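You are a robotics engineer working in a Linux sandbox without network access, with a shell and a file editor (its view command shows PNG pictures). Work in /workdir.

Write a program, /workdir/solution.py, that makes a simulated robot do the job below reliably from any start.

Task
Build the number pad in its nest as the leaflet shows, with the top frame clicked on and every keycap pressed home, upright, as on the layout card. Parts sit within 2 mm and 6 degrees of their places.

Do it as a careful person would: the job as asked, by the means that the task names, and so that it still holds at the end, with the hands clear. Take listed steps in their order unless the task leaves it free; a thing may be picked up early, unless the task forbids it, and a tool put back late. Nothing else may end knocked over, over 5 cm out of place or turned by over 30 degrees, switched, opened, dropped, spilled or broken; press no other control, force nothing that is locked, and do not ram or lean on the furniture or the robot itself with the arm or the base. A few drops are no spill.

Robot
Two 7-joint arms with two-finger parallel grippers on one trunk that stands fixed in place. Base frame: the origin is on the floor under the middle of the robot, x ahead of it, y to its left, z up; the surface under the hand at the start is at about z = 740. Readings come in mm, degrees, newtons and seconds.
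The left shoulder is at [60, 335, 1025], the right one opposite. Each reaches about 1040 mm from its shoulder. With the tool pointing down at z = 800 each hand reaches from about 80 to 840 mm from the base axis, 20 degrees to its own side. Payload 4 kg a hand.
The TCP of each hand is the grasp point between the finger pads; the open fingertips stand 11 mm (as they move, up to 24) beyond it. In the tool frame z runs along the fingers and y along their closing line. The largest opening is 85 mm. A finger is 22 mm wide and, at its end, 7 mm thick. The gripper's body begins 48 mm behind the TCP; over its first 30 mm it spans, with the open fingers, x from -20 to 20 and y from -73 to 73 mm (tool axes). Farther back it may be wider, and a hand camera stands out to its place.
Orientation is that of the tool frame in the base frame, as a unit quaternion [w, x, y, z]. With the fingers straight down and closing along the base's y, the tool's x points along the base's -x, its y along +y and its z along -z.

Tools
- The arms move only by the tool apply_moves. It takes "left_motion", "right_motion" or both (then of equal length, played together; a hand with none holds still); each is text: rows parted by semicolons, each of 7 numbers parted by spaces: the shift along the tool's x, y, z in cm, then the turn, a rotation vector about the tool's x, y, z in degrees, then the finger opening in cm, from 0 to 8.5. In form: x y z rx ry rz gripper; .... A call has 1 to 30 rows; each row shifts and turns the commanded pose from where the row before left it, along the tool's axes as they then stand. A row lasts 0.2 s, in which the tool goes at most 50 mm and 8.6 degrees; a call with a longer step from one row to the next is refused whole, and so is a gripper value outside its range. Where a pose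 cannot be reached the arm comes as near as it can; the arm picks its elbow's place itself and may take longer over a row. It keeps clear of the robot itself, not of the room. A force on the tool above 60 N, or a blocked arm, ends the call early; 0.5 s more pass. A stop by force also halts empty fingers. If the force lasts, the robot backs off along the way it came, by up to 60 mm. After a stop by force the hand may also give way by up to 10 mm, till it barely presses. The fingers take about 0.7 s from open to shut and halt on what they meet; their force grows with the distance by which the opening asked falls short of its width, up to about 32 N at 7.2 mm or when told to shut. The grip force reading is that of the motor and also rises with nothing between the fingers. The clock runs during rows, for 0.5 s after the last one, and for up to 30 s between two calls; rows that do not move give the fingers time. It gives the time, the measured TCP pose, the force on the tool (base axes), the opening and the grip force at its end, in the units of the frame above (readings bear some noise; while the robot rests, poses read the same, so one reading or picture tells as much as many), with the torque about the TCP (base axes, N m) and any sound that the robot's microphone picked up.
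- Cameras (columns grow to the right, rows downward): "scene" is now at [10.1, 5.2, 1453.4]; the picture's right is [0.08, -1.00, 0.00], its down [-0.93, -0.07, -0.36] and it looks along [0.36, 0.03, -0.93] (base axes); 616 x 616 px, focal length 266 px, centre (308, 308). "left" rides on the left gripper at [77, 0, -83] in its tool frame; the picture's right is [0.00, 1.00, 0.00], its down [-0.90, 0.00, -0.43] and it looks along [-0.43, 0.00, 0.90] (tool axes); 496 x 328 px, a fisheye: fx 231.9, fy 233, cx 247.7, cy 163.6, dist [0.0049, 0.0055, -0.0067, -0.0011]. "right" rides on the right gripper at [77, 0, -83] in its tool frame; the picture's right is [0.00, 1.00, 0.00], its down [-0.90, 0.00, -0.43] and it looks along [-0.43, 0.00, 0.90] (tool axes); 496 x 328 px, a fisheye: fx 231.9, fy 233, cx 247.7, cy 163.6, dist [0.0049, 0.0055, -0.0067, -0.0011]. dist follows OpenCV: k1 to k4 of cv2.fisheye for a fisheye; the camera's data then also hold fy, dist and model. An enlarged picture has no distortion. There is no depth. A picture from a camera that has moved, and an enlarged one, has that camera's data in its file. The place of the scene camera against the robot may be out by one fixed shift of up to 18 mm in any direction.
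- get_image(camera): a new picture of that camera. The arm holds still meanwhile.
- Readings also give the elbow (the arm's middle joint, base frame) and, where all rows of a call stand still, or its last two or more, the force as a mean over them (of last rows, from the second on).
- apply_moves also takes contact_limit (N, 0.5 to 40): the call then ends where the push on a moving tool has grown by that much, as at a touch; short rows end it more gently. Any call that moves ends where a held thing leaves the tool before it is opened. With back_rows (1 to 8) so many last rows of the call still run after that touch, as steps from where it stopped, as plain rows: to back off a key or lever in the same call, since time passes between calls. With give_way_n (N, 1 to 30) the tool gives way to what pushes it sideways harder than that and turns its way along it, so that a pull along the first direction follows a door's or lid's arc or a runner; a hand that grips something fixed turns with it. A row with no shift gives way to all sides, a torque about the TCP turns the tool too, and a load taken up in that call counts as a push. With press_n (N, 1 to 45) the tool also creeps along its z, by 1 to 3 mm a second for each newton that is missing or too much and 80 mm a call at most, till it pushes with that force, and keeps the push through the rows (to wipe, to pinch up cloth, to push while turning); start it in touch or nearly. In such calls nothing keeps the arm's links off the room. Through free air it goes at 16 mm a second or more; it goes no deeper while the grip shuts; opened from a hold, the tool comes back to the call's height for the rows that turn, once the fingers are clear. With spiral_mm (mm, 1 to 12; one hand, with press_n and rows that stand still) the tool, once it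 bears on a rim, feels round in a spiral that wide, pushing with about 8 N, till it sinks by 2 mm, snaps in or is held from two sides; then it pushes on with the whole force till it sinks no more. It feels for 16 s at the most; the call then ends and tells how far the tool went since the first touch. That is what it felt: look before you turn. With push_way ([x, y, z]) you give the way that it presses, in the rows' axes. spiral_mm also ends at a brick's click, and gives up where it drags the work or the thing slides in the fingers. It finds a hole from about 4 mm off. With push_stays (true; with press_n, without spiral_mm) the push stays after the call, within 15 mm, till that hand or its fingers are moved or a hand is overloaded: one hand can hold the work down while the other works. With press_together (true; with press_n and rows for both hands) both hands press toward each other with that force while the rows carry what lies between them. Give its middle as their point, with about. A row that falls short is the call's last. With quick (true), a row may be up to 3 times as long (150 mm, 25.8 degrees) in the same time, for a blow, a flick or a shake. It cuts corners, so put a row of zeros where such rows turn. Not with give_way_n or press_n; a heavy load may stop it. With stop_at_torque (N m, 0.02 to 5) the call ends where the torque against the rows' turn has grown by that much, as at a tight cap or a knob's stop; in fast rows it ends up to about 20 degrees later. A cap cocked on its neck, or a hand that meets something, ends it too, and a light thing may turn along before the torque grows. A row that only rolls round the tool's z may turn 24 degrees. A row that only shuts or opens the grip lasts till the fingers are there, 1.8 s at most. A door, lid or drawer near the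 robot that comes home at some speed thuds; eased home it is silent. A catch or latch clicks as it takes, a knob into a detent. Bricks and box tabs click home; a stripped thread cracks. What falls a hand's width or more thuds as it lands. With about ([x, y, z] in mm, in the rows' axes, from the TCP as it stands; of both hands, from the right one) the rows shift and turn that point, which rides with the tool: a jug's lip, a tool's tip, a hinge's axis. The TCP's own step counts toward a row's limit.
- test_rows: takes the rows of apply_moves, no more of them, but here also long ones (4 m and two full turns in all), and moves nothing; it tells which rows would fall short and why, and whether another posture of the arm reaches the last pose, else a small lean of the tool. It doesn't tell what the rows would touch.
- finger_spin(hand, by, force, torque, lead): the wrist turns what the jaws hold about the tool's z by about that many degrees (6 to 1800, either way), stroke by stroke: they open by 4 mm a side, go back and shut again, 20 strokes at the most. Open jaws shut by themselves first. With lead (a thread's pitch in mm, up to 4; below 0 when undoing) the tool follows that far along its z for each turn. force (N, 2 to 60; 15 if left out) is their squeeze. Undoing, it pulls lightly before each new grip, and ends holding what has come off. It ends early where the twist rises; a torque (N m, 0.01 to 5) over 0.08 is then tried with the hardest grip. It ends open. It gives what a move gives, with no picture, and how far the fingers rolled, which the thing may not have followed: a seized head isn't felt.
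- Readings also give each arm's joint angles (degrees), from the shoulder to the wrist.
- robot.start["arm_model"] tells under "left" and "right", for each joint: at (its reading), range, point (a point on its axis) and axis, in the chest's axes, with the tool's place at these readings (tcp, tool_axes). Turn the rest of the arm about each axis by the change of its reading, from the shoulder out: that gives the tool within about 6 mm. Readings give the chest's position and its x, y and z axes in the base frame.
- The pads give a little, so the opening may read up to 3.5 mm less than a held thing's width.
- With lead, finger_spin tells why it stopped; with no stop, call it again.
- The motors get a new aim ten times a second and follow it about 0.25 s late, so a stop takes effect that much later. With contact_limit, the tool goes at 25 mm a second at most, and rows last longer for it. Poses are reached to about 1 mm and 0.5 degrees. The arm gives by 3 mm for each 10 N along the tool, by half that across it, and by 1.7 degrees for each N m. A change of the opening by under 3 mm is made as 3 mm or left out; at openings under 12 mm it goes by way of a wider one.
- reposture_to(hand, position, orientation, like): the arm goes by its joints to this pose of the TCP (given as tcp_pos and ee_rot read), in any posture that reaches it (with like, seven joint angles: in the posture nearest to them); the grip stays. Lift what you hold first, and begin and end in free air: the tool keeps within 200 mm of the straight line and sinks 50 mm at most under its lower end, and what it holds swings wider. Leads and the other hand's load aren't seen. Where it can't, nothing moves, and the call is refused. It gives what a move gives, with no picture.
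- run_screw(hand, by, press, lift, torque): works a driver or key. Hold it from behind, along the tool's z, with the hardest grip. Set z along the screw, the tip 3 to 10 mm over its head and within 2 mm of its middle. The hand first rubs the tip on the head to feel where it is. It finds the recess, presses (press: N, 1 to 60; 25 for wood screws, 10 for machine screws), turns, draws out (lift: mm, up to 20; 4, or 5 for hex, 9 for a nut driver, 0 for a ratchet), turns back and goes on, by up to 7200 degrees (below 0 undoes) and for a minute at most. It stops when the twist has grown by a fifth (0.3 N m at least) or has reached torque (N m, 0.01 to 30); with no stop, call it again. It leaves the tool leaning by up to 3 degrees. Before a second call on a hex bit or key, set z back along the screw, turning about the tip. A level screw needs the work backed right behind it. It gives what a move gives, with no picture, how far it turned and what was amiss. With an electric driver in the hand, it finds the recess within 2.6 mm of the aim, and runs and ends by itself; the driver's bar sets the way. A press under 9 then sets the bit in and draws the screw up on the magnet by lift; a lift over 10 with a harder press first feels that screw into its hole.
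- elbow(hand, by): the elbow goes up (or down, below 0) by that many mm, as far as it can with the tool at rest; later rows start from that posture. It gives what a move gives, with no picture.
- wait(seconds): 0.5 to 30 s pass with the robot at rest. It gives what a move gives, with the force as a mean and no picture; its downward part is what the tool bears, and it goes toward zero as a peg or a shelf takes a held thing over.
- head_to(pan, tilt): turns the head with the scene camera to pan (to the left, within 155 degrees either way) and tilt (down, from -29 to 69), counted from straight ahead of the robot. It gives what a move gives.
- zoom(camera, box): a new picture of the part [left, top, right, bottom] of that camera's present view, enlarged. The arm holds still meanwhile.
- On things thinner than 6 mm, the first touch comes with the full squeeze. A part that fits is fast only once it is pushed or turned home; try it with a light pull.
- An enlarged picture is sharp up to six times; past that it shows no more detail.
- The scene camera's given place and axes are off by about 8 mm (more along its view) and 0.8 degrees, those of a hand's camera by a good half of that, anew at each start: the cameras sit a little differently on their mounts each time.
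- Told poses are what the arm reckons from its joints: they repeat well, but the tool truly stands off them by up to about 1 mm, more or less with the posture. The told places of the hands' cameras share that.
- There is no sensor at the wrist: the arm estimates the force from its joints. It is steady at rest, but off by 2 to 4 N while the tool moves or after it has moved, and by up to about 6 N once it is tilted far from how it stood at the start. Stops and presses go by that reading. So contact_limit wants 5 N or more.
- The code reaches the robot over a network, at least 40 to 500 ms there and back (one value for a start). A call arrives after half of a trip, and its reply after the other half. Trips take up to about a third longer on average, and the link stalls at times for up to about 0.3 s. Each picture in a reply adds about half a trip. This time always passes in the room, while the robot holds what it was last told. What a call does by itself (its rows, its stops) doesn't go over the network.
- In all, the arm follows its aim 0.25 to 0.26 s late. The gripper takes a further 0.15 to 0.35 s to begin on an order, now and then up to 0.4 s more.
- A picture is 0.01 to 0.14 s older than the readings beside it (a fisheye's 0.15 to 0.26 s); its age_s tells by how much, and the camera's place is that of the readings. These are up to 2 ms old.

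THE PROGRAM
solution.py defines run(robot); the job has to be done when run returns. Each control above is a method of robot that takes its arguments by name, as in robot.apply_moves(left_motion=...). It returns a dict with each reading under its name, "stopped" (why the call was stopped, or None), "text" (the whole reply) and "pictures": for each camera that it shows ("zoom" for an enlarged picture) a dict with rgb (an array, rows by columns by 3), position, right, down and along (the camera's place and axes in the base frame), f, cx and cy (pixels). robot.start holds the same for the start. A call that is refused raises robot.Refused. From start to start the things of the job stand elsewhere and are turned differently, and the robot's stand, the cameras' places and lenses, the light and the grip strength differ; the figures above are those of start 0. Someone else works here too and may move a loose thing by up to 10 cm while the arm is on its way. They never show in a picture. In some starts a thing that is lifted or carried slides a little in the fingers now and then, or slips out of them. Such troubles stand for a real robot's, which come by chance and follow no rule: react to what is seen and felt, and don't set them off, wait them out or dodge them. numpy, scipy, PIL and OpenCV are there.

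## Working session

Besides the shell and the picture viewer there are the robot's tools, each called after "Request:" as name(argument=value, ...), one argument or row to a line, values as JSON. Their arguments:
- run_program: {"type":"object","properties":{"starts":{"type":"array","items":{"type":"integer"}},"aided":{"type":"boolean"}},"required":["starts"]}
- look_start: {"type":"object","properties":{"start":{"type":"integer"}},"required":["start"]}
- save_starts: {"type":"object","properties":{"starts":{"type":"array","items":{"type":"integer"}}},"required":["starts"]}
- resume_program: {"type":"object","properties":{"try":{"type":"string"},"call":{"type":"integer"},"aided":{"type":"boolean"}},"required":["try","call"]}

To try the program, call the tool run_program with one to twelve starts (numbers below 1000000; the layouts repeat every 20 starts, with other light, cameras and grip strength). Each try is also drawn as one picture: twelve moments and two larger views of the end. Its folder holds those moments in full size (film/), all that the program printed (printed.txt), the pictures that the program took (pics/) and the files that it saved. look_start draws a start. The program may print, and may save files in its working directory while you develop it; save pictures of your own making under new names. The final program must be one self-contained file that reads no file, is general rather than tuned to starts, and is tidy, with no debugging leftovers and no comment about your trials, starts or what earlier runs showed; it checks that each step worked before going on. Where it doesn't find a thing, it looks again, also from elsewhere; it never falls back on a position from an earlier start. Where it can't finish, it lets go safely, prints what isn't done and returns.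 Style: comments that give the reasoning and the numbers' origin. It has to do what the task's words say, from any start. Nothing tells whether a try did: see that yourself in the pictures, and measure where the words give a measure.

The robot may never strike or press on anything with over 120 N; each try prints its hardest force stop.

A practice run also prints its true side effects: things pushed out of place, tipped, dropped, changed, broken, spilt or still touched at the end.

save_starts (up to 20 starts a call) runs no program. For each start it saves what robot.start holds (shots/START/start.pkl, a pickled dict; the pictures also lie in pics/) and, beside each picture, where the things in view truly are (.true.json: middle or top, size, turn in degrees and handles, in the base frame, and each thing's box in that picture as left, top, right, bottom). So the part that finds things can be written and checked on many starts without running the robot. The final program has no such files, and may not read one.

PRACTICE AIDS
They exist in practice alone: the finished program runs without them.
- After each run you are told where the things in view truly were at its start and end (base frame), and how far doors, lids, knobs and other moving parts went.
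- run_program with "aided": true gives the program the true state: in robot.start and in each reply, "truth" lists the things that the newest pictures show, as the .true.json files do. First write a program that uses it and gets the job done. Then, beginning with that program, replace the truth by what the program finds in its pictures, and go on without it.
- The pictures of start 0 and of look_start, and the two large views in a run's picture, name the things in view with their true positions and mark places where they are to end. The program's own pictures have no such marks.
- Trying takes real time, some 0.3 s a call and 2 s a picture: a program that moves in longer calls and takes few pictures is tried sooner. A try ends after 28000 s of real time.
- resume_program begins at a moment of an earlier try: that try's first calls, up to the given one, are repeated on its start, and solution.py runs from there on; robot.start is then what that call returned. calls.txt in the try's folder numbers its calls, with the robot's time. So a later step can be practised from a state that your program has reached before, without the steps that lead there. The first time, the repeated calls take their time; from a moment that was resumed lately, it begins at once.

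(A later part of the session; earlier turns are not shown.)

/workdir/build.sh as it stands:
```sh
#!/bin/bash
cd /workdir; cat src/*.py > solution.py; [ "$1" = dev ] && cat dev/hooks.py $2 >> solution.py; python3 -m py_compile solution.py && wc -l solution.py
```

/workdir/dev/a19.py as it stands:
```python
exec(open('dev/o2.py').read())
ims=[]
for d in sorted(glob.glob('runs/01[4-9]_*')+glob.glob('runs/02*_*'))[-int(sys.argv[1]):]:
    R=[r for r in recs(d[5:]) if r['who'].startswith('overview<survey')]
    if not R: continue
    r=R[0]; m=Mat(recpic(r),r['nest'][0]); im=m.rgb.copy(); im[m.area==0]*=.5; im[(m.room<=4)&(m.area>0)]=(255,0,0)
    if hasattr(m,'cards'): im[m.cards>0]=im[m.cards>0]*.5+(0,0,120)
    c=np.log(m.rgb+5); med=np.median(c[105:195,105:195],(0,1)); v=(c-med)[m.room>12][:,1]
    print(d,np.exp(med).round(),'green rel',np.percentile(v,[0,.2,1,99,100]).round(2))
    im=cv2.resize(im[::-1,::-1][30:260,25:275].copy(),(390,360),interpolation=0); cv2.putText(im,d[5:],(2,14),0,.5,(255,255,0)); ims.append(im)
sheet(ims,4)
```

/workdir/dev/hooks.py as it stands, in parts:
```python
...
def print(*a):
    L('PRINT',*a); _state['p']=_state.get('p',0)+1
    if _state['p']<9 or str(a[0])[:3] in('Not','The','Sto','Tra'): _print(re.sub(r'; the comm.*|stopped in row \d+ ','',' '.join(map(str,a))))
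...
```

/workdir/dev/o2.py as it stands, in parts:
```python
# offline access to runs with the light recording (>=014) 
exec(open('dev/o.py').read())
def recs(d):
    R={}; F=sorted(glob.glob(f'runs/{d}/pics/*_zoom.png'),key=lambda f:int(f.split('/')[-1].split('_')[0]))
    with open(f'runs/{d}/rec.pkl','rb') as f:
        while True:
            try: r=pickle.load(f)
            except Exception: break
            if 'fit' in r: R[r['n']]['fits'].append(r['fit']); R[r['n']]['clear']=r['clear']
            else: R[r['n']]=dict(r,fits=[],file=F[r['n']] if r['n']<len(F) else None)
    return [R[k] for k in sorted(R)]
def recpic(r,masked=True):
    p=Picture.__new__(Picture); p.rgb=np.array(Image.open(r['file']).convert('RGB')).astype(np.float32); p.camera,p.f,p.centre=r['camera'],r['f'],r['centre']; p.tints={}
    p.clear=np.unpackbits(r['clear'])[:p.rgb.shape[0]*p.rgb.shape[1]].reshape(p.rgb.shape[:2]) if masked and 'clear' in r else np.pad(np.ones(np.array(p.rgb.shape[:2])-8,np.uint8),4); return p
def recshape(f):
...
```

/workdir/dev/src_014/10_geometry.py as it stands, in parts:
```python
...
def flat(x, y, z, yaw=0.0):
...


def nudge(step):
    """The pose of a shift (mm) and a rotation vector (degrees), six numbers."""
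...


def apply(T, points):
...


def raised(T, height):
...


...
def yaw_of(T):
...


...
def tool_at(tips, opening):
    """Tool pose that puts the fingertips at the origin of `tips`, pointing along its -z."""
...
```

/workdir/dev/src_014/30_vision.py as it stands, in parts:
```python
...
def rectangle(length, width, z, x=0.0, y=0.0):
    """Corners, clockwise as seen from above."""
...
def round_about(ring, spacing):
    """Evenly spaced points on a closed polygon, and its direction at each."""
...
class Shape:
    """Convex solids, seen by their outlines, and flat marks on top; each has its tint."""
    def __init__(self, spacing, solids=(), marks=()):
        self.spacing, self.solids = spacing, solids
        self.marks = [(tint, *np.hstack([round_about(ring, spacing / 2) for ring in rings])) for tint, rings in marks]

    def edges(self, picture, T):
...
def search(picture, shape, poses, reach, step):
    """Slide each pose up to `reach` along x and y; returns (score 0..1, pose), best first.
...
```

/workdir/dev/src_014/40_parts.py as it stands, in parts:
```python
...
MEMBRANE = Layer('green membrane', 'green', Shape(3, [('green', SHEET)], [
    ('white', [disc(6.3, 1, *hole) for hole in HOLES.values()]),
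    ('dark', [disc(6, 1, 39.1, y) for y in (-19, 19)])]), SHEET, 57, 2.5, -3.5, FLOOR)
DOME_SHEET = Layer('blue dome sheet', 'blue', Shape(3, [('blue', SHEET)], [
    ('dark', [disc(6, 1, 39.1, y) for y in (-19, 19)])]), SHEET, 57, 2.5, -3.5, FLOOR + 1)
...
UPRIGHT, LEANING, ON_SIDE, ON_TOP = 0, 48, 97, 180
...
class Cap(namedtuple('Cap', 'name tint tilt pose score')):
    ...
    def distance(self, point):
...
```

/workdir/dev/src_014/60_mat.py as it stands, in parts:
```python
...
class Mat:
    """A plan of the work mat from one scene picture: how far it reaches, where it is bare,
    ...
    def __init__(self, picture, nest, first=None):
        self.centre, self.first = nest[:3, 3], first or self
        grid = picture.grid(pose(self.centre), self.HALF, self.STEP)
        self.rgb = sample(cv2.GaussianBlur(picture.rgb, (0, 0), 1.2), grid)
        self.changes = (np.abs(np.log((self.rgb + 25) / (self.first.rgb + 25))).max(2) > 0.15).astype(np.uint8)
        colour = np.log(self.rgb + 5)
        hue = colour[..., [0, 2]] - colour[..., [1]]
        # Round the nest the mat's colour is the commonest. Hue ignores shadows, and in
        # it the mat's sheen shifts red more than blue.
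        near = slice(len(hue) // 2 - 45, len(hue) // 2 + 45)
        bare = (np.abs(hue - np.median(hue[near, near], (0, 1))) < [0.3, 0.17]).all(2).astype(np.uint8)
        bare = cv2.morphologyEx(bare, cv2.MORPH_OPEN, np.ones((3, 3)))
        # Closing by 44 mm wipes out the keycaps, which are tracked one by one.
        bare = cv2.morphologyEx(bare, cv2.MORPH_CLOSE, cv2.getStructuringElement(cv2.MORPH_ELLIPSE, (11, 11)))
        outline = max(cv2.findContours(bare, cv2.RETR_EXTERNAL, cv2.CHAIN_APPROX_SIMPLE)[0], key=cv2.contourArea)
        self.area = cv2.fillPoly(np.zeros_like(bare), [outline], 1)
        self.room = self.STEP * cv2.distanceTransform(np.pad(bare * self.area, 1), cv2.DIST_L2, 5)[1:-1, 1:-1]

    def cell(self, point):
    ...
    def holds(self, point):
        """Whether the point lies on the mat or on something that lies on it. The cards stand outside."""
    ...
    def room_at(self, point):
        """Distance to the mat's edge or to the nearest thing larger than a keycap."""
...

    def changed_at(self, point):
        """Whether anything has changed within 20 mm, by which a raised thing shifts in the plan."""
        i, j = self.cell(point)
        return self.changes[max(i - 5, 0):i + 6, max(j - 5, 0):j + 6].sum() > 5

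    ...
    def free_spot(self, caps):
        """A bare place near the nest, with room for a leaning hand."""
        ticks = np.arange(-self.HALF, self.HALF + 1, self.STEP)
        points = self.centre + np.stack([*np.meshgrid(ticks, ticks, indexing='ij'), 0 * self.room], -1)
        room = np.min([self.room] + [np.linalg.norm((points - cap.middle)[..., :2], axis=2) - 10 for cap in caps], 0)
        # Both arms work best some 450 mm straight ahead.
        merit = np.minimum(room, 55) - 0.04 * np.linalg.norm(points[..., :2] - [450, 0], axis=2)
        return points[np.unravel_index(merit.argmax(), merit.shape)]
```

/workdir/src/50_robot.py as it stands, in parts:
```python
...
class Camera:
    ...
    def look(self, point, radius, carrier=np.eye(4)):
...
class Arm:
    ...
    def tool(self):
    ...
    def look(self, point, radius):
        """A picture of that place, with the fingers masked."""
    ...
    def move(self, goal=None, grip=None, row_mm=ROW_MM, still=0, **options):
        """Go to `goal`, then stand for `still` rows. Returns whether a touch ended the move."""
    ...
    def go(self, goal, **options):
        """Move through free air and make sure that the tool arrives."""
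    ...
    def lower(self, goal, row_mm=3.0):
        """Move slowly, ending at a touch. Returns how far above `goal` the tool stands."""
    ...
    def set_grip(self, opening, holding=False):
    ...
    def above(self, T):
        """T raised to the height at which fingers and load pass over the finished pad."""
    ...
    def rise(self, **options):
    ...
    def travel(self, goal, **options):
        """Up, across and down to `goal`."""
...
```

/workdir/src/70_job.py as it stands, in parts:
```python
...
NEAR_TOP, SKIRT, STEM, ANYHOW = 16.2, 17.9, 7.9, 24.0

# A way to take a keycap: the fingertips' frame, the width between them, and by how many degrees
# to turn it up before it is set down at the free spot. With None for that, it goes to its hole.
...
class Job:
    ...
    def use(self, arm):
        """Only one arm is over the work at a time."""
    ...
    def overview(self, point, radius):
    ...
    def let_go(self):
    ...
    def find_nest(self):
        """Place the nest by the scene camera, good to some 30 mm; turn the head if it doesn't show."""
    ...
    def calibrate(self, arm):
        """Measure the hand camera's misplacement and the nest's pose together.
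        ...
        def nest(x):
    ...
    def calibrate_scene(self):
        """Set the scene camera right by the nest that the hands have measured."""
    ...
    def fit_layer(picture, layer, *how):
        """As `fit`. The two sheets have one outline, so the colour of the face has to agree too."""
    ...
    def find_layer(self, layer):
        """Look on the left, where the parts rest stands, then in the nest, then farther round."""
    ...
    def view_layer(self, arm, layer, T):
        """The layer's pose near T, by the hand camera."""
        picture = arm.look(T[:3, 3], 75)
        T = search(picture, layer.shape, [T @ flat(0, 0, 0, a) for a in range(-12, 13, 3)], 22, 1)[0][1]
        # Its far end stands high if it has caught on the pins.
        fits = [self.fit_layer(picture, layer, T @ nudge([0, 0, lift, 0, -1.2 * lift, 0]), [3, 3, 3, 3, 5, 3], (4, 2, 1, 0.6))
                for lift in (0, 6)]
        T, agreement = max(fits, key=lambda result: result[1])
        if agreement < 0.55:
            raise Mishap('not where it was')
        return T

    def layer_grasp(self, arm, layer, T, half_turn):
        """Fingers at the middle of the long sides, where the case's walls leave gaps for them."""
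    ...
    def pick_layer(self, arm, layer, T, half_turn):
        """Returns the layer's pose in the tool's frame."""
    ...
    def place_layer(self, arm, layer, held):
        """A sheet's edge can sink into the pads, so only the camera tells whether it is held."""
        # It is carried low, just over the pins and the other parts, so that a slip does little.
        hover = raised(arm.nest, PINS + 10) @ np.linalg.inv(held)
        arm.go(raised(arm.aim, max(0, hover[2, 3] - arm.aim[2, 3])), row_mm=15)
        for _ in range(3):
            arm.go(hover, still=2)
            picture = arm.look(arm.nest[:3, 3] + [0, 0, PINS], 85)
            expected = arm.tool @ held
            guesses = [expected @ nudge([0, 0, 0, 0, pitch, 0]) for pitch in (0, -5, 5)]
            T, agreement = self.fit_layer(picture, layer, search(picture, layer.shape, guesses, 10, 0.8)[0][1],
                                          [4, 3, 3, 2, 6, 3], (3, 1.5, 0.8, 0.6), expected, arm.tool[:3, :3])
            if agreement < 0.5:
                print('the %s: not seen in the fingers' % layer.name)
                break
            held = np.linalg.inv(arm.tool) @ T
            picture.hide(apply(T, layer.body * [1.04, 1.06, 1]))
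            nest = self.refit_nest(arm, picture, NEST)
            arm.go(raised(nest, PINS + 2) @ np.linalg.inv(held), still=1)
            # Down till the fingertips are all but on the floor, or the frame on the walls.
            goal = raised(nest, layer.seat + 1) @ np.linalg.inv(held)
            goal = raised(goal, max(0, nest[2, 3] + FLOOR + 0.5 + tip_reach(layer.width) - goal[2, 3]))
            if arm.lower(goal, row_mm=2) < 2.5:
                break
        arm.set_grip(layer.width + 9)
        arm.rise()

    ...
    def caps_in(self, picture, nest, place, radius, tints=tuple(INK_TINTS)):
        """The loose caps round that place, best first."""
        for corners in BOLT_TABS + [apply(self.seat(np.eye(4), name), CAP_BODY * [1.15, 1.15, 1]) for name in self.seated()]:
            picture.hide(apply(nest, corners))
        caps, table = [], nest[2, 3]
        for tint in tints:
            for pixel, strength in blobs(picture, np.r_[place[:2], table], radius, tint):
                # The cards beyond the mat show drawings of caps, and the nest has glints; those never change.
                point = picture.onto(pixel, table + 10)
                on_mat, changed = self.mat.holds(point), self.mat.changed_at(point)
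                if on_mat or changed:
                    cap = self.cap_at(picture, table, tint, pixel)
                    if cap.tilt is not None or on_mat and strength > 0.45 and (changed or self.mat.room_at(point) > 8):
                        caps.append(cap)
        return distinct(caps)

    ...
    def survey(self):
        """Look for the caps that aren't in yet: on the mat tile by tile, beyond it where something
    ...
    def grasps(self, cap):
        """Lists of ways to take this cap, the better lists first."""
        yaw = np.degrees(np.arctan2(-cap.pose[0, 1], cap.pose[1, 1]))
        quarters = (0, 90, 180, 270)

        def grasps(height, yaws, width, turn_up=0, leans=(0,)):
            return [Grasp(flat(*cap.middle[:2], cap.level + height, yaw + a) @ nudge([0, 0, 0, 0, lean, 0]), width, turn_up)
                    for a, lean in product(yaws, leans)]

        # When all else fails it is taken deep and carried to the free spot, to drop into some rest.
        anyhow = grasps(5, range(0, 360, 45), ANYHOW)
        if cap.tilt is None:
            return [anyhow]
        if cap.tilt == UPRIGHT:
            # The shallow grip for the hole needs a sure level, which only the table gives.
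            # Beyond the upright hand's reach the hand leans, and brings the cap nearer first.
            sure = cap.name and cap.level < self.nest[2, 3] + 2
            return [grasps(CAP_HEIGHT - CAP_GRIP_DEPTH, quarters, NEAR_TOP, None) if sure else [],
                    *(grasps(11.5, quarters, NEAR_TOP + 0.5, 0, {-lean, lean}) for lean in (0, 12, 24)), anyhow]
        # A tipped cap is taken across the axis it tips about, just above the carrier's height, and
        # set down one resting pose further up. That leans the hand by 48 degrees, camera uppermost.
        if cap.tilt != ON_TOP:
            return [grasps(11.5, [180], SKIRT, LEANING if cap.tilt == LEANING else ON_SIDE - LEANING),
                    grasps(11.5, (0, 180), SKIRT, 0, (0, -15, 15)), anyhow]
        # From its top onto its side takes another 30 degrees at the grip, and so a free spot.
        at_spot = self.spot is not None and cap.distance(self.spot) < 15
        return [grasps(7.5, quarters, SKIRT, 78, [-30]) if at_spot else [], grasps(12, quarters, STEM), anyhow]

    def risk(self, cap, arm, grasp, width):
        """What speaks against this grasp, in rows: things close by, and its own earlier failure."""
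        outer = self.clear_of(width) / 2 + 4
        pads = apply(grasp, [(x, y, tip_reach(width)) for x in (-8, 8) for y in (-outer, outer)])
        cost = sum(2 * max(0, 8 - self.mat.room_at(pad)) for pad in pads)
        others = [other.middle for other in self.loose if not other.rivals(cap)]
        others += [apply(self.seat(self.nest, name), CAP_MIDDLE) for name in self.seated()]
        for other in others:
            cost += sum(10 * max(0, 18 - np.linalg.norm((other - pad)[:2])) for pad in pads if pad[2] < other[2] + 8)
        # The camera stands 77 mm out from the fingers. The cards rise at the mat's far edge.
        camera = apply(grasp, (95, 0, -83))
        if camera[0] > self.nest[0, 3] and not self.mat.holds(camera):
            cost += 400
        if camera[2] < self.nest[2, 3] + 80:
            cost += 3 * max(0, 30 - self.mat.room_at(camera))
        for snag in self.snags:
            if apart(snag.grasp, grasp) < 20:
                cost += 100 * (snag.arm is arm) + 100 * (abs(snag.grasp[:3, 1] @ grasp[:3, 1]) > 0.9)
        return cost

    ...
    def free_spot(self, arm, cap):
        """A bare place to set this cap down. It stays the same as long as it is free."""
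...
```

View /workdir/pics/a.png

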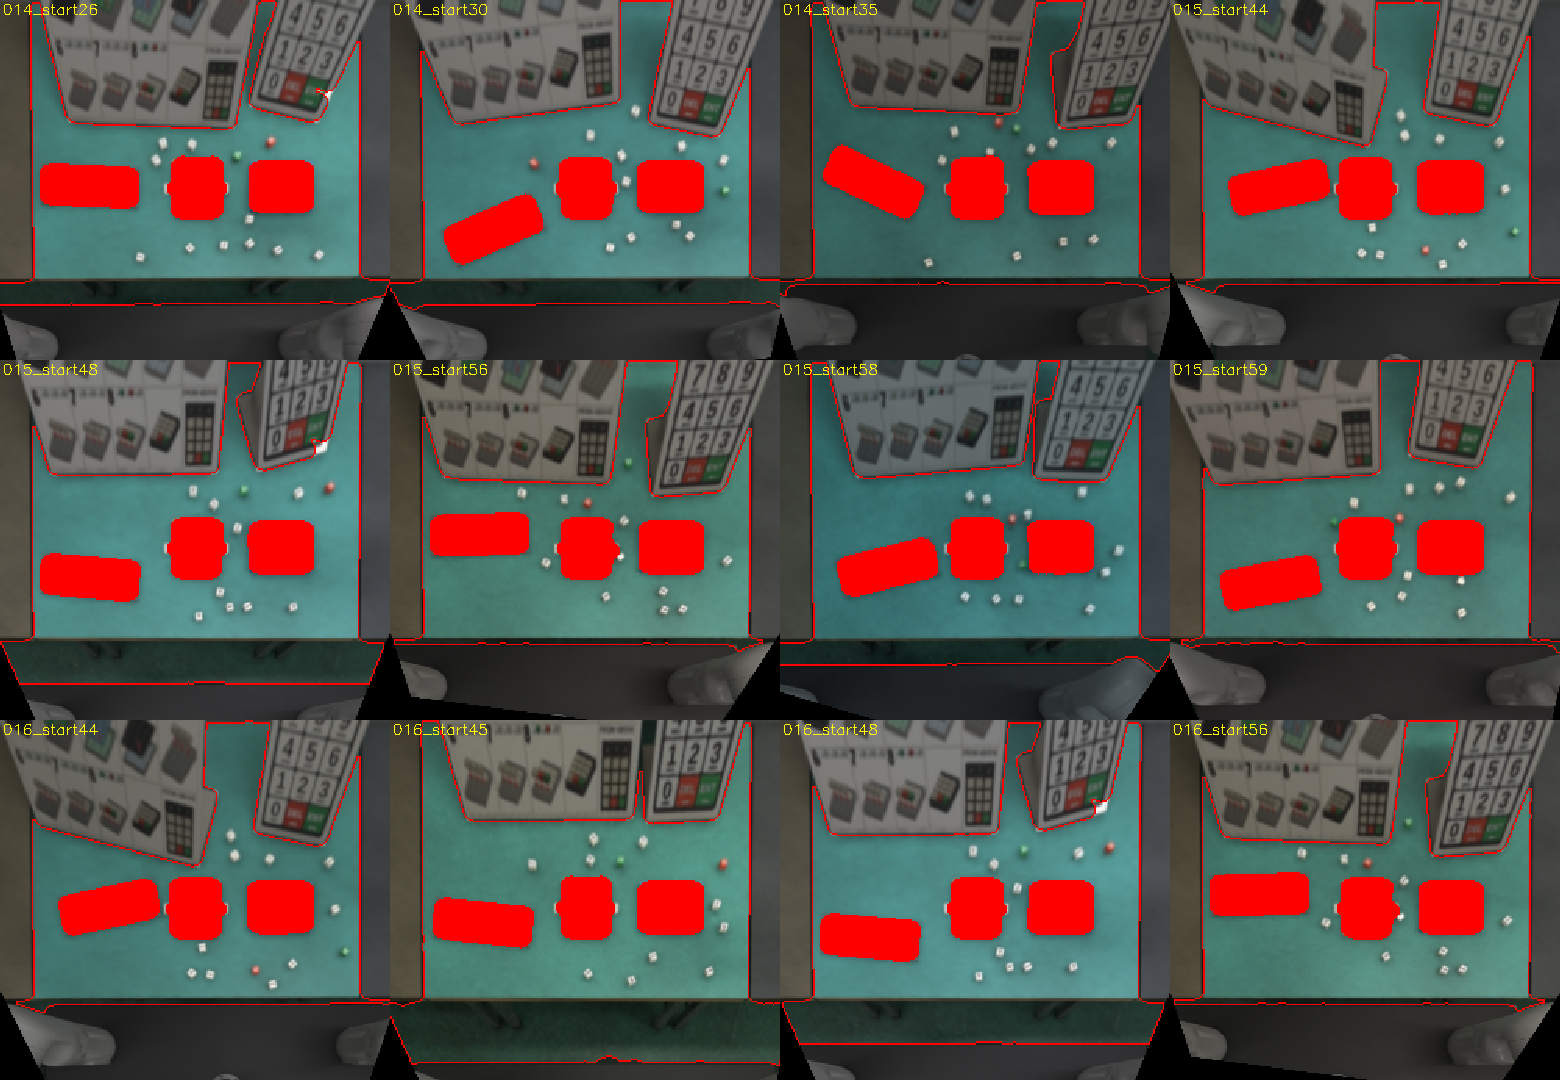

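```bash
cd /workdir && python3 - <<'E'
def sub(p,old,new):
    s=open(p).read(); assert s.count(old)==1,(p,old,s.count(old)); open(p,'w').write(s.replace(old,new))
M='src/60_mat.py'
sub(M,'''        colour = np.log(self.rgb + 5)
        hue = colour[..., [0, 2]] - colour[..., [1]]
        # Round the nest the mat's colour is the commonest. Hue ignores shadows, and in
        # it the mat's sheen shifts red more than blue.
        near = slice(len(hue) // 2 - 45, len(hue) // 2 + 45)
        bare = (np.abs(hue - np.median(hue[near, near], (0, 1))) < [0.3, 0.17]).all(2).astype(np.uint8)
        bare = cv2.morphologyEx(bare, cv2.MORPH_OPEN, np.ones((3, 3)))
''','''        self.ticks = np.arange(-self.HALF, self.HALF + 1, self.STEP)
        # Round the nest the mat's colour is the commonest. Its sheen shifts red more than blue
        # against green; shadows keep its hue, but so does the far darker floor.
        near = np.abs(self.ticks) < 180
        colour = np.log(self.rgb + 5) @ [[1, 0, 0], [-1, 1, -1], [0, 0, 1]]
        bare = (np.abs(colour - np.median(colour[near][:, near], (0, 1))) < [0.3, 0.7, 0.17]).all(2).astype(np.uint8)
        _, patches, stats, _ = cv2.connectedComponentsWithStats(cv2.morphologyEx(bare, cv2.MORPH_OPEN, np.ones((3, 3))))
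        bare = (patches == 1 + stats[1:, cv2.CC_STAT_AREA].argmax()).astype(np.uint8)
''')
sub(M,'''        self.room = self.STEP * cv2.distanceTransform(np.pad(bare * self.area, 1), cv2.DIST_L2, 5)[1:-1, 1:-1]
''','''        self.room = self.STEP * cv2.distanceTransform(np.pad(bare, 1), cv2.DIST_L2, 5)[1:-1, 1:-1]
        # What cuts into the mat behind the nest is the leaflet and the layout card.
        cards = cv2.dilate(1 - self.area, np.ones((3, 3))) * np.outer(self.ticks > 80, np.abs(self.ticks) < 400)
        self.cards = self.STEP * cv2.distanceTransform(cards, cv2.DIST_L2, 5)
''')
sub(M,'''    def changed_at(self, point):''','''    def depth_in_cards(self, point):
        """How far the point lies behind a card's face, which leans back by 28 degrees."""
        return self.cards[self.cell(point - [0.5 * (point[2] - self.centre[2]), 0, 0])]

    def changed_at(self, point):''')
sub(M,'''        ticks = np.arange(-self.HALF, self.HALF + 1, self.STEP)
        points = self.centre + np.stack([*np.meshgrid(ticks, ticks, indexing='ij'), 0 * self.room], -1)
''','''        points = self.centre + np.stack([*np.meshgrid(self.ticks, self.ticks, indexing='ij'), 0 * self.room], -1)
''')
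J='src/70_job.py'
sub(J,'''        # The camera stands 77 mm out from the fingers. The cards rise at the mat's far edge.
        camera = apply(grasp, (95, 0, -83))
        if camera[0] > self.nest[0, 3] and not self.mat.holds(camera):
            cost += 400
        if camera[2] < self.nest[2, 3] + 80:
            cost += 3 * max(0, 30 - self.mat.room_at(camera))
''','''        hand = apply(grasp, HAND_CORNERS)
        cost += 40 * max(self.mat.depth_in_cards(corner) for corner in [*pads, *hand])
        cost += sum(max(0, 30 - self.mat.room_at(corner)) for corner in hand if corner[2] < self.nest[2, 3] + 60)
''')
sub(J,'''# A way to take a keycap:''','''# Where the gripper's body begins, and the camera's housing, in the tool's frame.
HAND_CORNERS = np.vstack([rectangle(40, 132, -48), rectangle(40, 40, -70, 77)])

# A way to take a keycap:''')
sub(J,'''        # A tipped cap is taken across the axis it tips about, just above the carrier's height, and
        # set down one resting pose further up. That leans the hand by 48 degrees, camera uppermost.
        if cap.tilt != ON_TOP:
            return [grasps(11.5, [180], SKIRT, LEANING if cap.tilt == LEANING else ON_SIDE - LEANING),
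                    grasps(11.5, (0, 180), SKIRT, 0, (0, -15, 15)), anyhow]
        # From its top onto its side takes another 30 degrees at the grip, and so a free spot.
        at_spot = self.spot is not None and cap.distance(self.spot) < 15
        return [grasps(7.5, quarters, SKIRT, 78, [-30]) if at_spot else [], grasps(12, quarters, STEM), anyhow]
''','''        # A tipped cap is taken across the axis it tips about, just above the carrier's height, and
        # set down one resting pose further up. That leans the hand by 48 degrees, camera uppermost.
        # Where that can't be done, the cap is first brought to the free spot as it lies.
        at_spot = self.spot is not None and cap.distance(self.spot) < 15
        if cap.tilt != ON_TOP:
            return [grasps(11.5, [180], SKIRT, LEANING if cap.tilt == LEANING else ON_SIDE - LEANING),
                    [] if at_spot else grasps(11.5, (0, 180), SKIRT, 0, (0, -15, 15)), anyhow]
        # From its top onto its side takes another 30 degrees at the grip, and so the free spot's room.
        return [grasps(7.5, quarters, SKIRT, 78, [-30]) if at_spot else grasps(12, quarters, STEM), [], anyhow]
''')
sub(J,'''        T = search(picture, layer.shape, [T @ flat(0, 0, 0, a) for a in range(-12, 13, 3)], 22, 1)[0][1]
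        # Its far end stands high if it has caught on the pins.
        fits = [self.fit_layer(picture, layer, T @ nudge([0, 0, lift, 0, -1.2 * lift, 0]), [3, 3, 3, 3, 5, 3], (4, 2, 1, 0.6))
                for lift in (0, 6)]
        T, agreement = max(fits, key=lambda result: result[1])
''','''        fits = []
        # It lies flat, or with its far end caught on the pins and its near end on the floor or the wall.
        for lift, pitch in ((0, 0), (6, -7), (9, -4)):
            guesses = [T @ flat(0, 0, lift, a) @ nudge([0, 0, 0, 0, pitch, 0]) for a in range(-12, 13, 3)]
            guess = search(picture, layer.shape, guesses, 22, 1)[0][1]
            fits.append(self.fit_layer(picture, layer, guess, [3, 3, 3, 3, 5, 3], (4, 2, 1, 0.6)))
        T, agreement = max(fits, key=lambda result: result[1])
''')
sub(J,'''        """A sheet's edge can sink into the pads, so only the camera tells whether it is held."""
''','''        """The rubber sheet may squash to any opening asked, so only the camera tells whether it is held."""
''')
sub(J,'''            T, agreement = self.fit_layer(picture, layer, search(picture, layer.shape, guesses, 10, 0.8)[0][1],
                                          [4, 3, 3, 2, 6, 3], (3, 1.5, 0.8, 0.6), expected, arm.tool[:3, :3])
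''','''            gripped = layer._replace(shape=layer.shape.narrowed((arm.opening + 0.3) / layer.width))
            T, agreement = self.fit_layer(picture, gripped, search(picture, gripped.shape, guesses, 10, 0.8)[0][1],
                                          [4, 3, 3, 2, 6, 3], (3, 1.5, 0.8, 0.6), expected, arm.tool[:3, :3])
''')
sub(J,"(changed or self.mat.room_at(point) > 8)","(changed or self.mat.room_at(point) > 14)")
V='src/30_vision.py'
sub(V,'''        self.marks = [(tint, *np.hstack([round_about(ring, spacing / 2) for ring in rings])) for tint, rings in marks]
''','''        self.rings = marks
        self.marks = [(tint, *np.hstack([round_about(ring, spacing / 2) for ring in rings])) for tint, rings in marks]

    def narrowed(self, ratio):
        """The same, squashed along its y."""
        return Shape(self.spacing, [(tint, corners * [1, ratio, 1]) for tint, corners in self.solids],
                     [(tint, [ring * [1, ratio, 1] for ring in rings]) for tint, rings in self.rings])
''')
E
python3 dev/a19.py 12 | cut -c1-90
```

```text
runs/014_start26 [ 84. 135. 130.] green rel [-0.73 -0.44 -0.37  0.36  0.56]
runs/014_start30 [ 80. 131. 129.] green rel [-0.59 -0.38 -0.33  0.38  0.61]
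runs/014_start35 [ 62. 101.  97.] green rel [-0.62 -0.38 -0.35  0.41  0.73]
runs/015_start44 [ 79. 124. 119.] green rel [-0.38 -0.3  -0.27  0.41  0.66]
runs/015_start48 [ 86. 142. 139.] green rel [-0.83 -0.56 -0.48  0.27  0.54]
runs/015_start56 [ 82. 123. 112.] green rel [-0.79 -0.39 -0.33  0.34  0.7 ]
runs/015_start58 [ 64. 114. 115.] green rel [-0.66 -0.36 -0.31  0.42  0.68]
runs/015_start59 [ 77. 118. 111.] green rel [-0.55 -0.41 -0.36  0.39  0.75]
runs/016_start44 [ 79. 125. 119.] green rel [-0.38 -0.3  -0.27  0.41  0.66]
runs/016_start45 [ 84. 138. 125.] green rel [-0.67 -0.4  -0.33  0.28  0.57]
runs/016_start48 [ 86. 142. 139.] green rel [-0.83 -0.56 -0.49  0.27  0.54]
runs/016_start56 [ 82. 123. 111.] green rel [-0.78 -0.39 -0.33  0.34  0.7 ]
```

View /workdir/pics/a.png

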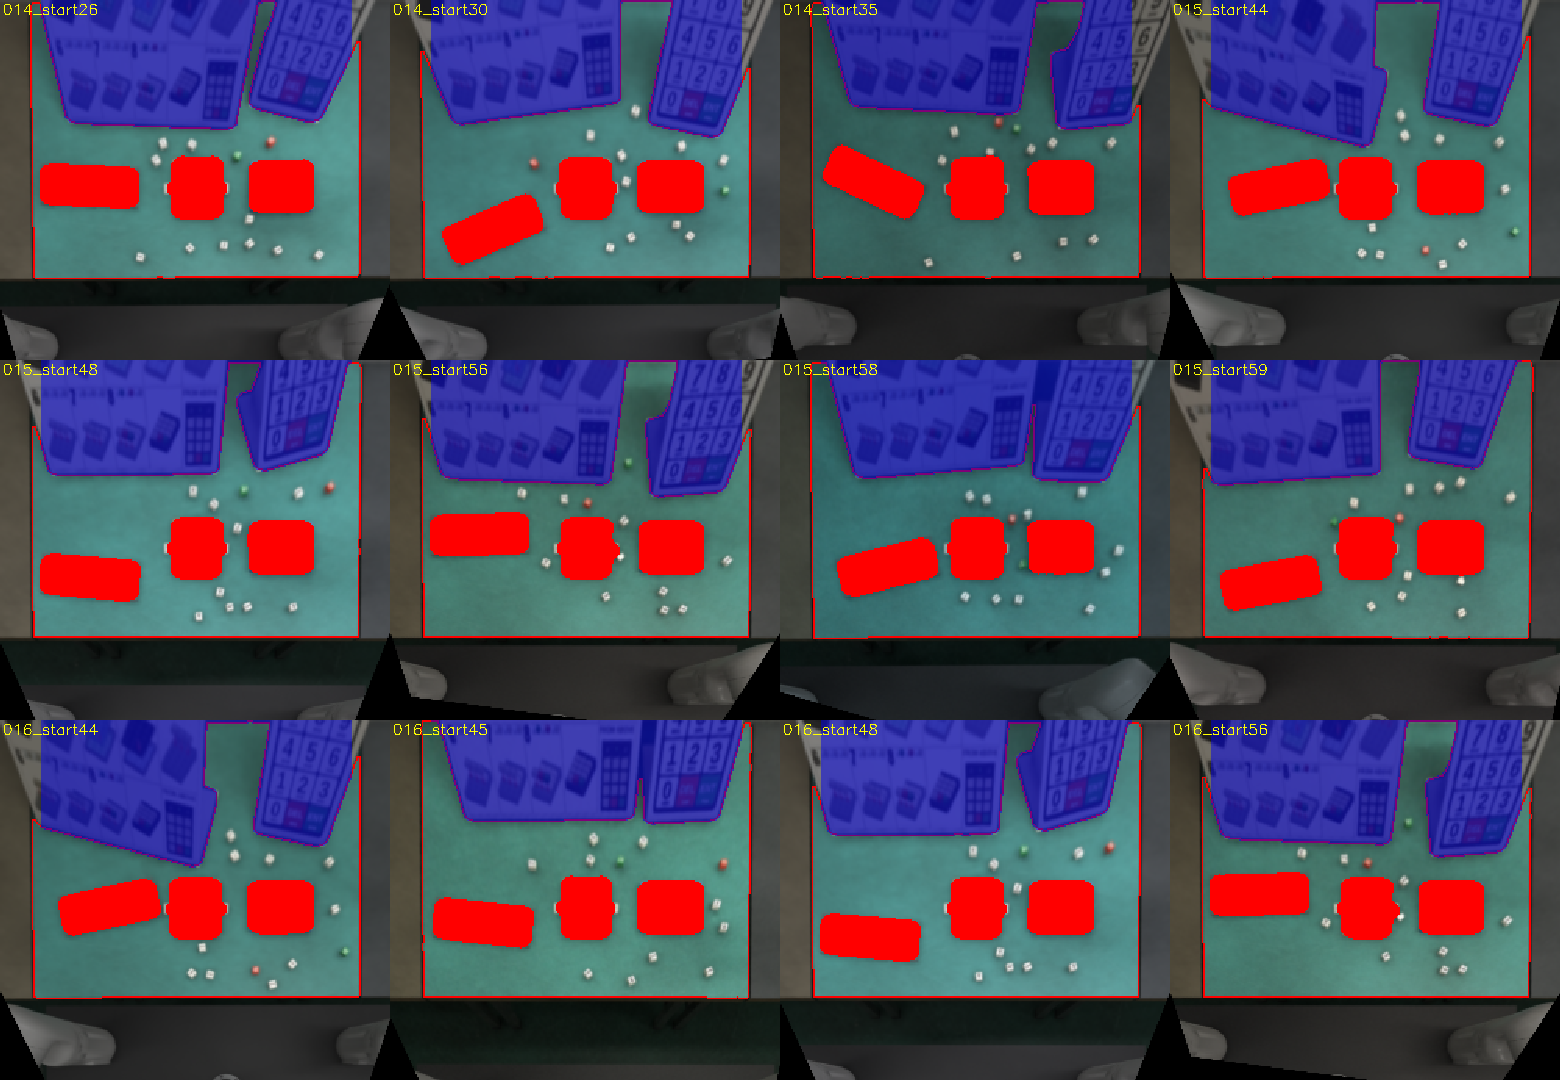

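```bash
cd /workdir && cat > dev/e7.py <<'E'
def _run(robot):
    j=Job(robot); j.find_nest(); arm=j.arms[0]; j.calibrate(arm); j.arms[1].nest=arm.nest; j.calibrate_scene()
    j.mat=Mat(j.overview(j.nest[:3,3],600),j.nest); wanted=j.done; j.survey(); spot=j.mat.free_spot(j.loose)
    for layer in (MEMBRANE,DOME_SHEET):
        T=home=j.find_layer(layer); slips=0; carried=0
        try:
            for k in range(8):
                j.use(arm).travel(arm.above(j.layer_grasp(arm,layer,T,0 if abs(yaw_of(T))<90 else 180)),grip=69,still=2)
                T=j.view_layer(arm,layer,T)
                if k==0: home=T
                held=j.pick_layer(arm,layer,T,0 if abs(yaw_of(T))<90 else 180); t0=arm.readings['t']; up=raised(arm.aim,20)
                arm.go(up,row_mm=15)
                for i in range(6): arm.move(up@nudge([12*(-1)**i,0,0,0,0,0]),still=5)
                arm.move(up); p=arm.look(home[:3,3]+[0,0,20],85); carried+=arm.readings['t']-t0
                e=arm.tool@held; R,a=j.fit_layer(p,layer._replace(shape=layer.shape.narrowed((arm.opening+.3)/57)),e,[4,3,3,2,6,3],(3,1.5,.8,.6),e,arm.tool[:3,:3])
                if a<.6: slips+=1
                arm.lower(raised(home,1)@np.linalg.inv(held)); arm.set_grip(66); arm.rise(); T=home
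        except Mishap as m: print('mishap',m); j.let_go()
        print('The',layer.name,'slips',slips,'in %.0f s'%carried)
    for layer in (MEMBRANE,):
        T=j.find_layer(layer); h=0 if abs(yaw_of(T))<90 else 180
        j.use(arm).travel(arm.above(j.layer_grasp(arm,layer,T,h)),grip=69,still=2); T=j.view_layer(arm,layer,T); held=j.pick_layer(arm,layer,T,h)
        T=flat(*spot[:2],arm.table,h); arm.travel(raised(T,14)@np.linalg.inv(held)); arm.lower(raised(T,4)@np.linalg.inv(held)); arm.set_grip(69); arm.rise()
        for press,ask in ((0,54.5),(5,54.5),(12,52),(25,50)):
            arm.travel(arm.above(tool_at(flat(*T[:3,3],0),57)),grip=64,still=2); T=j.view_layer(arm,layer,T); T[2,3]=arm.table
            g=tool_at(flat(*T[:3,3],yaw_of(T)+h),57); arm.go(raised(g,8)); arm.lower(raised(g,-4),row_mm=1.5)
            if press: arm.move(still=8,press_n=press); arm.move(grip=ask,still=8,press_n=press)
            else: arm.set_grip(ask)
            o=arm.opening; arm.go(raised(arm.aim,25),row_mm=8); arm.look(T[:3,3]+[0,0,20],85); print('The pinch',press,ask,o,arm.opening,arm.squeezes)
            arm.lower(raised(g,2)); arm.set_grip(66); arm.rise()
E
./build.sh dev dev/e7.py
```

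```text
1583 solution.py
```

Request:
run_program(
  starts=[48,56,36],
  aided=true,
)

```text
start 48: the program ran to its end; ended at 469 s after 358 calls; force stops 0; side effects: none; picture: runs/017_start48/film.png
truly, at the start (base frame, mm): green membrane middle [436.0, 248.0, 757.0], turned -94.0 degrees; blue dome sheet middle [429.0, 160.0, 759.0], turned -94.0 degrees; top frame middle [442.0, 336.0, 761.0], turned -94.0 degrees; seven keycap middle [474.0, -258.0, 753.0], turned 6.0 degrees; eight keycap middle [357.0, -109.0, 749.0], turned 11.0 degrees; nine keycap middle [646.0, -16.0, 749.0], turned 88.0 degrees; four keycap middle [358.0, -270.0, 749.0], turned -74.0 degrees; five keycap middle [643.0, -282.0, 749.0], turned 24.0 degrees; six keycap middle [394.0, -84.0, 749.0], turned -103.0 degrees; one keycap middle [358.0, -154.0, 749.0], turned -156.0 degrees; two keycap middle [554.0, -128.0, 749.0], turned 72.0 degrees; three keycap middle [614.0, -68.0, 749.0], turned 140.0 degrees; zero keycap middle [333.0, -31.0, 749.0], turned -86.0 degrees; delete keycap middle [657.0, -361.0, 749.0], turned -145.0 degrees; enter keycap middle [649.0, -144.0, 749.0], turned 4.0 degrees; bottom case middle [510.0, -25.0, 758.0], turned -90.0 degrees
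truly, at the end (base frame, mm): green membrane middle [382.0, 10.0, 740.0], turned -91.0 degrees; blue dome sheet middle [428.0, 160.0, 759.0], turned -95.0 degrees; top frame middle [442.0, 336.0, 761.0], turned -94.0 degrees; seven keycap middle [474.0, -258.0, 753.0], turned 6.0 degrees; eight keycap middle [357.0, -109.0, 749.0], turned 11.0 degrees; nine keycap middle [646.0, -16.0, 749.0], turned 88.0 degrees; four keycap middle [358.0, -270.0, 749.0], turned -74.0 degrees; five keycap middle [643.0, -282.0, 749.0], turned 24.0 degrees; six keycap middle [394.0, -84.0, 749.0], turned -103.0 degrees; one keycap middle [358.0, -154.0, 749.0], turned -156.0 degrees; two keycap middle [554.0, -128.0, 749.0], turned 72.0 degrees; three keycap middle [614.0, -68.0, 749.0], turned 140.0 degrees; zero keycap middle [333.0, -31.0, 749.0], turned -86.0 degrees; delete keycap middle [657.0, -361.0, 749.0], turned -145.0 degrees; enter keycap middle [649.0, -144.0, 749.0], turned 4.0 degrees; bottom case middle [510.0, -25.0, 758.0], turned -90.0 degrees
The green membrane slips 2 in 100 s
The blue dome sheet slips 0 in 98 s
The pinch 0 54.5 55.2 54.2 False
The pinch 5 54.5 54.9 53.9 False
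The pinch 12 52 53.3 52.4 False
The pinch 25 50 52.4 49.3 False

start 56: the program ran to its end; ended at 413 s after 314 calls; force stops 0; side effects: none; picture: runs/017_start56/film.png
truly, at the start (base frame, mm): green membrane middle [445.0, 198.0, 757.0], turned -88.0 degrees; blue dome sheet middle [448.0, 110.0, 759.0], turned -88.0 degrees; top frame middle [443.0, 286.0, 761.0], turned -88.0 degrees; seven keycap middle [528.0, -19.0, 749.0], turned -178.0 degrees; eight keycap middle [251.0, -272.0, 749.0], turned 156.0 degrees; nine keycap middle [369.0, 28.0, 749.0], turned -121.0 degrees; four keycap middle [253.0, -318.0, 749.0], turned 152.0 degrees; five keycap middle [473.0, -169.0, 749.0], turned 42.0 degrees; six keycap middle [297.0, -268.0, 749.0], turned -34.0 degrees; one keycap middle [385.0, -159.0, 749.0], turned 136.0 degrees; two keycap middle [374.0, -430.0, 749.0], turned -134.0 degrees; three keycap middle [543.0, 88.0, 749.0], turned 64.0 degrees; zero keycap middle [285.0, -124.0, 749.0], turned -150.0 degrees; delete keycap middle [518.0, -77.0, 749.0], turned 59.0 degrees; enter keycap middle [617.0, -180.0, 749.0], turned -84.0 degrees; key layout card middle [645.0, -325.0, 873.0], turned -86.0 degrees
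truly, at the end (base frame, mm): green membrane middle [446.0, 200.0, 757.0], turned -88.0 degrees; blue dome sheet middle [447.0, 109.0, 759.0], turned -88.0 degrees; top frame middle [443.0, 286.0, 761.0], turned -88.0 degrees; seven keycap middle [528.0, -19.0, 749.0], turned -178.0 degrees; eight keycap middle [251.0, -272.0, 749.0], turned 156.0 degrees; nine keycap middle [369.0, 28.0, 749.0], turned -121.0 degrees; four keycap middle [253.0, -318.0, 749.0], turned 152.0 degrees; five keycap middle [473.0, -169.0, 749.0], turned 42.0 degrees; six keycap middle [297.0, -268.0, 749.0], turned -34.0 degrees; one keycap middle [385.0, -159.0, 749.0], turned 136.0 degrees; two keycap middle [374.0, -430.0, 749.0], turned -134.0 degrees; three keycap middle [543.0, 88.0, 749.0], turned 64.0 degrees; zero keycap middle [285.0, -124.0, 749.0], turned -150.0 degrees; delete keycap middle [518.0, -77.0, 749.0], turned 59.0 degrees; enter keycap middle [617.0, -180.0, 749.0], turned -84.0 degrees; parts rest middle [445.0, 198.0, 748.0], turned -88.0 degrees
The green membrane slips 1 in 100 s
The blue dome sheet slips 0 in 100 s
Traceback (most recent call last):
  File "solution.py", line 1551, in run
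    try: _run(robot)
         ~~~~^^^^^^^
  File "solution.py", line 1578, in _run
    arm.travel(arm.above(tool_at(flat(*T[:3,3],0),57)),grip=64,still=2); T=j.view_layer(arm,layer,T); T[2,3]=arm.table
                                                                           ~~~~~~~~~~~~^^^^^^^^^^^^^
  File "solution.py", line 1014, in view_layer
    raise Mishap('not where it was')
<run_path>.Mishap: not where it was

start 36: the program ran to its end; ended at 529 s after 359 calls; force stops 0; side effects: none; picture: runs/017_start36/film.png
truly, at the start (base frame, mm): green membrane middle [445.0, 198.0, 757.0], turned -88.0 degrees; blue dome sheet middle [448.0, 110.0, 759.0], turned -88.0 degrees; top frame middle [443.0, 286.0, 761.0], turned -88.0 degrees; seven keycap middle [528.0, -19.0, 749.0], turned -178.0 degrees; eight keycap middle [251.0, -272.0, 749.0], turned 156.0 degrees; nine keycap middle [369.0, 28.0, 749.0], turned -121.0 degrees; four keycap middle [253.0, -318.0, 749.0], turned 152.0 degrees; five keycap middle [473.0, -169.0, 749.0], turned 42.0 degrees; six keycap middle [297.0, -268.0, 749.0], turned -34.0 degrees; one keycap middle [385.0, -159.0, 749.0], turned 136.0 degrees; two keycap middle [374.0, -430.0, 749.0], turned -134.0 degrees; three keycap middle [543.0, 88.0, 749.0], turned 64.0 degrees; zero keycap middle [285.0, -124.0, 749.0], turned -150.0 degrees; delete keycap middle [518.0, -77.0, 749.0], turned 59.0 degrees; enter keycap middle [617.0, -180.0, 749.0], turned -84.0 degrees; leaflet middle [677.0, 74.0, 873.0], turned -92.0 degrees
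truly, at the end (base frame, mm): green membrane middle [347.0, 82.0, 740.0], turned -88.0 degrees; blue dome sheet middle [448.0, 110.0, 759.0], turned -88.0 degrees; top frame middle [443.0, 286.0, 761.0], turned -88.0 degrees; seven keycap middle [528.0, -19.0, 749.0], turned -178.0 degrees; eight keycap middle [251.0, -272.0, 749.0], turned 156.0 degrees; nine keycap middle [369.0, 28.0, 749.0], turned -121.0 degrees; four keycap middle [253.0, -318.0, 749.0], turned 152.0 degrees; five keycap middle [473.0, -169.0, 749.0], turned 42.0 degrees; six keycap middle [297.0, -268.0, 749.0], turned -34.0 degrees; one keycap middle [385.0, -159.0, 749.0], turned 136.0 degrees; two keycap middle [374.0, -430.0, 749.0], turned -134.0 degrees; three keycap middle [543.0, 88.0, 749.0], turned 64.0 degrees; zero keycap middle [285.0, -124.0, 749.0], turned -150.0 degrees; delete keycap middle [518.0, -77.0, 749.0], turned 59.0 degrees; enter keycap middle [617.0, -180.0, 749.0], turned -84.0 degrees; parts rest middle [445.0, 198.0, 748.0], turned -88.0 degrees
The green membrane slips 1 in 108 s
The blue dome sheet slips 1 in 109 s
The pinch 0 54.5 54.3 54.3 False
The pinch 5 54.5 54.1 53.6 False
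The pinch 12 52 52.8 51.5 False
The pinch 25 50 51.5 49.9 False
```

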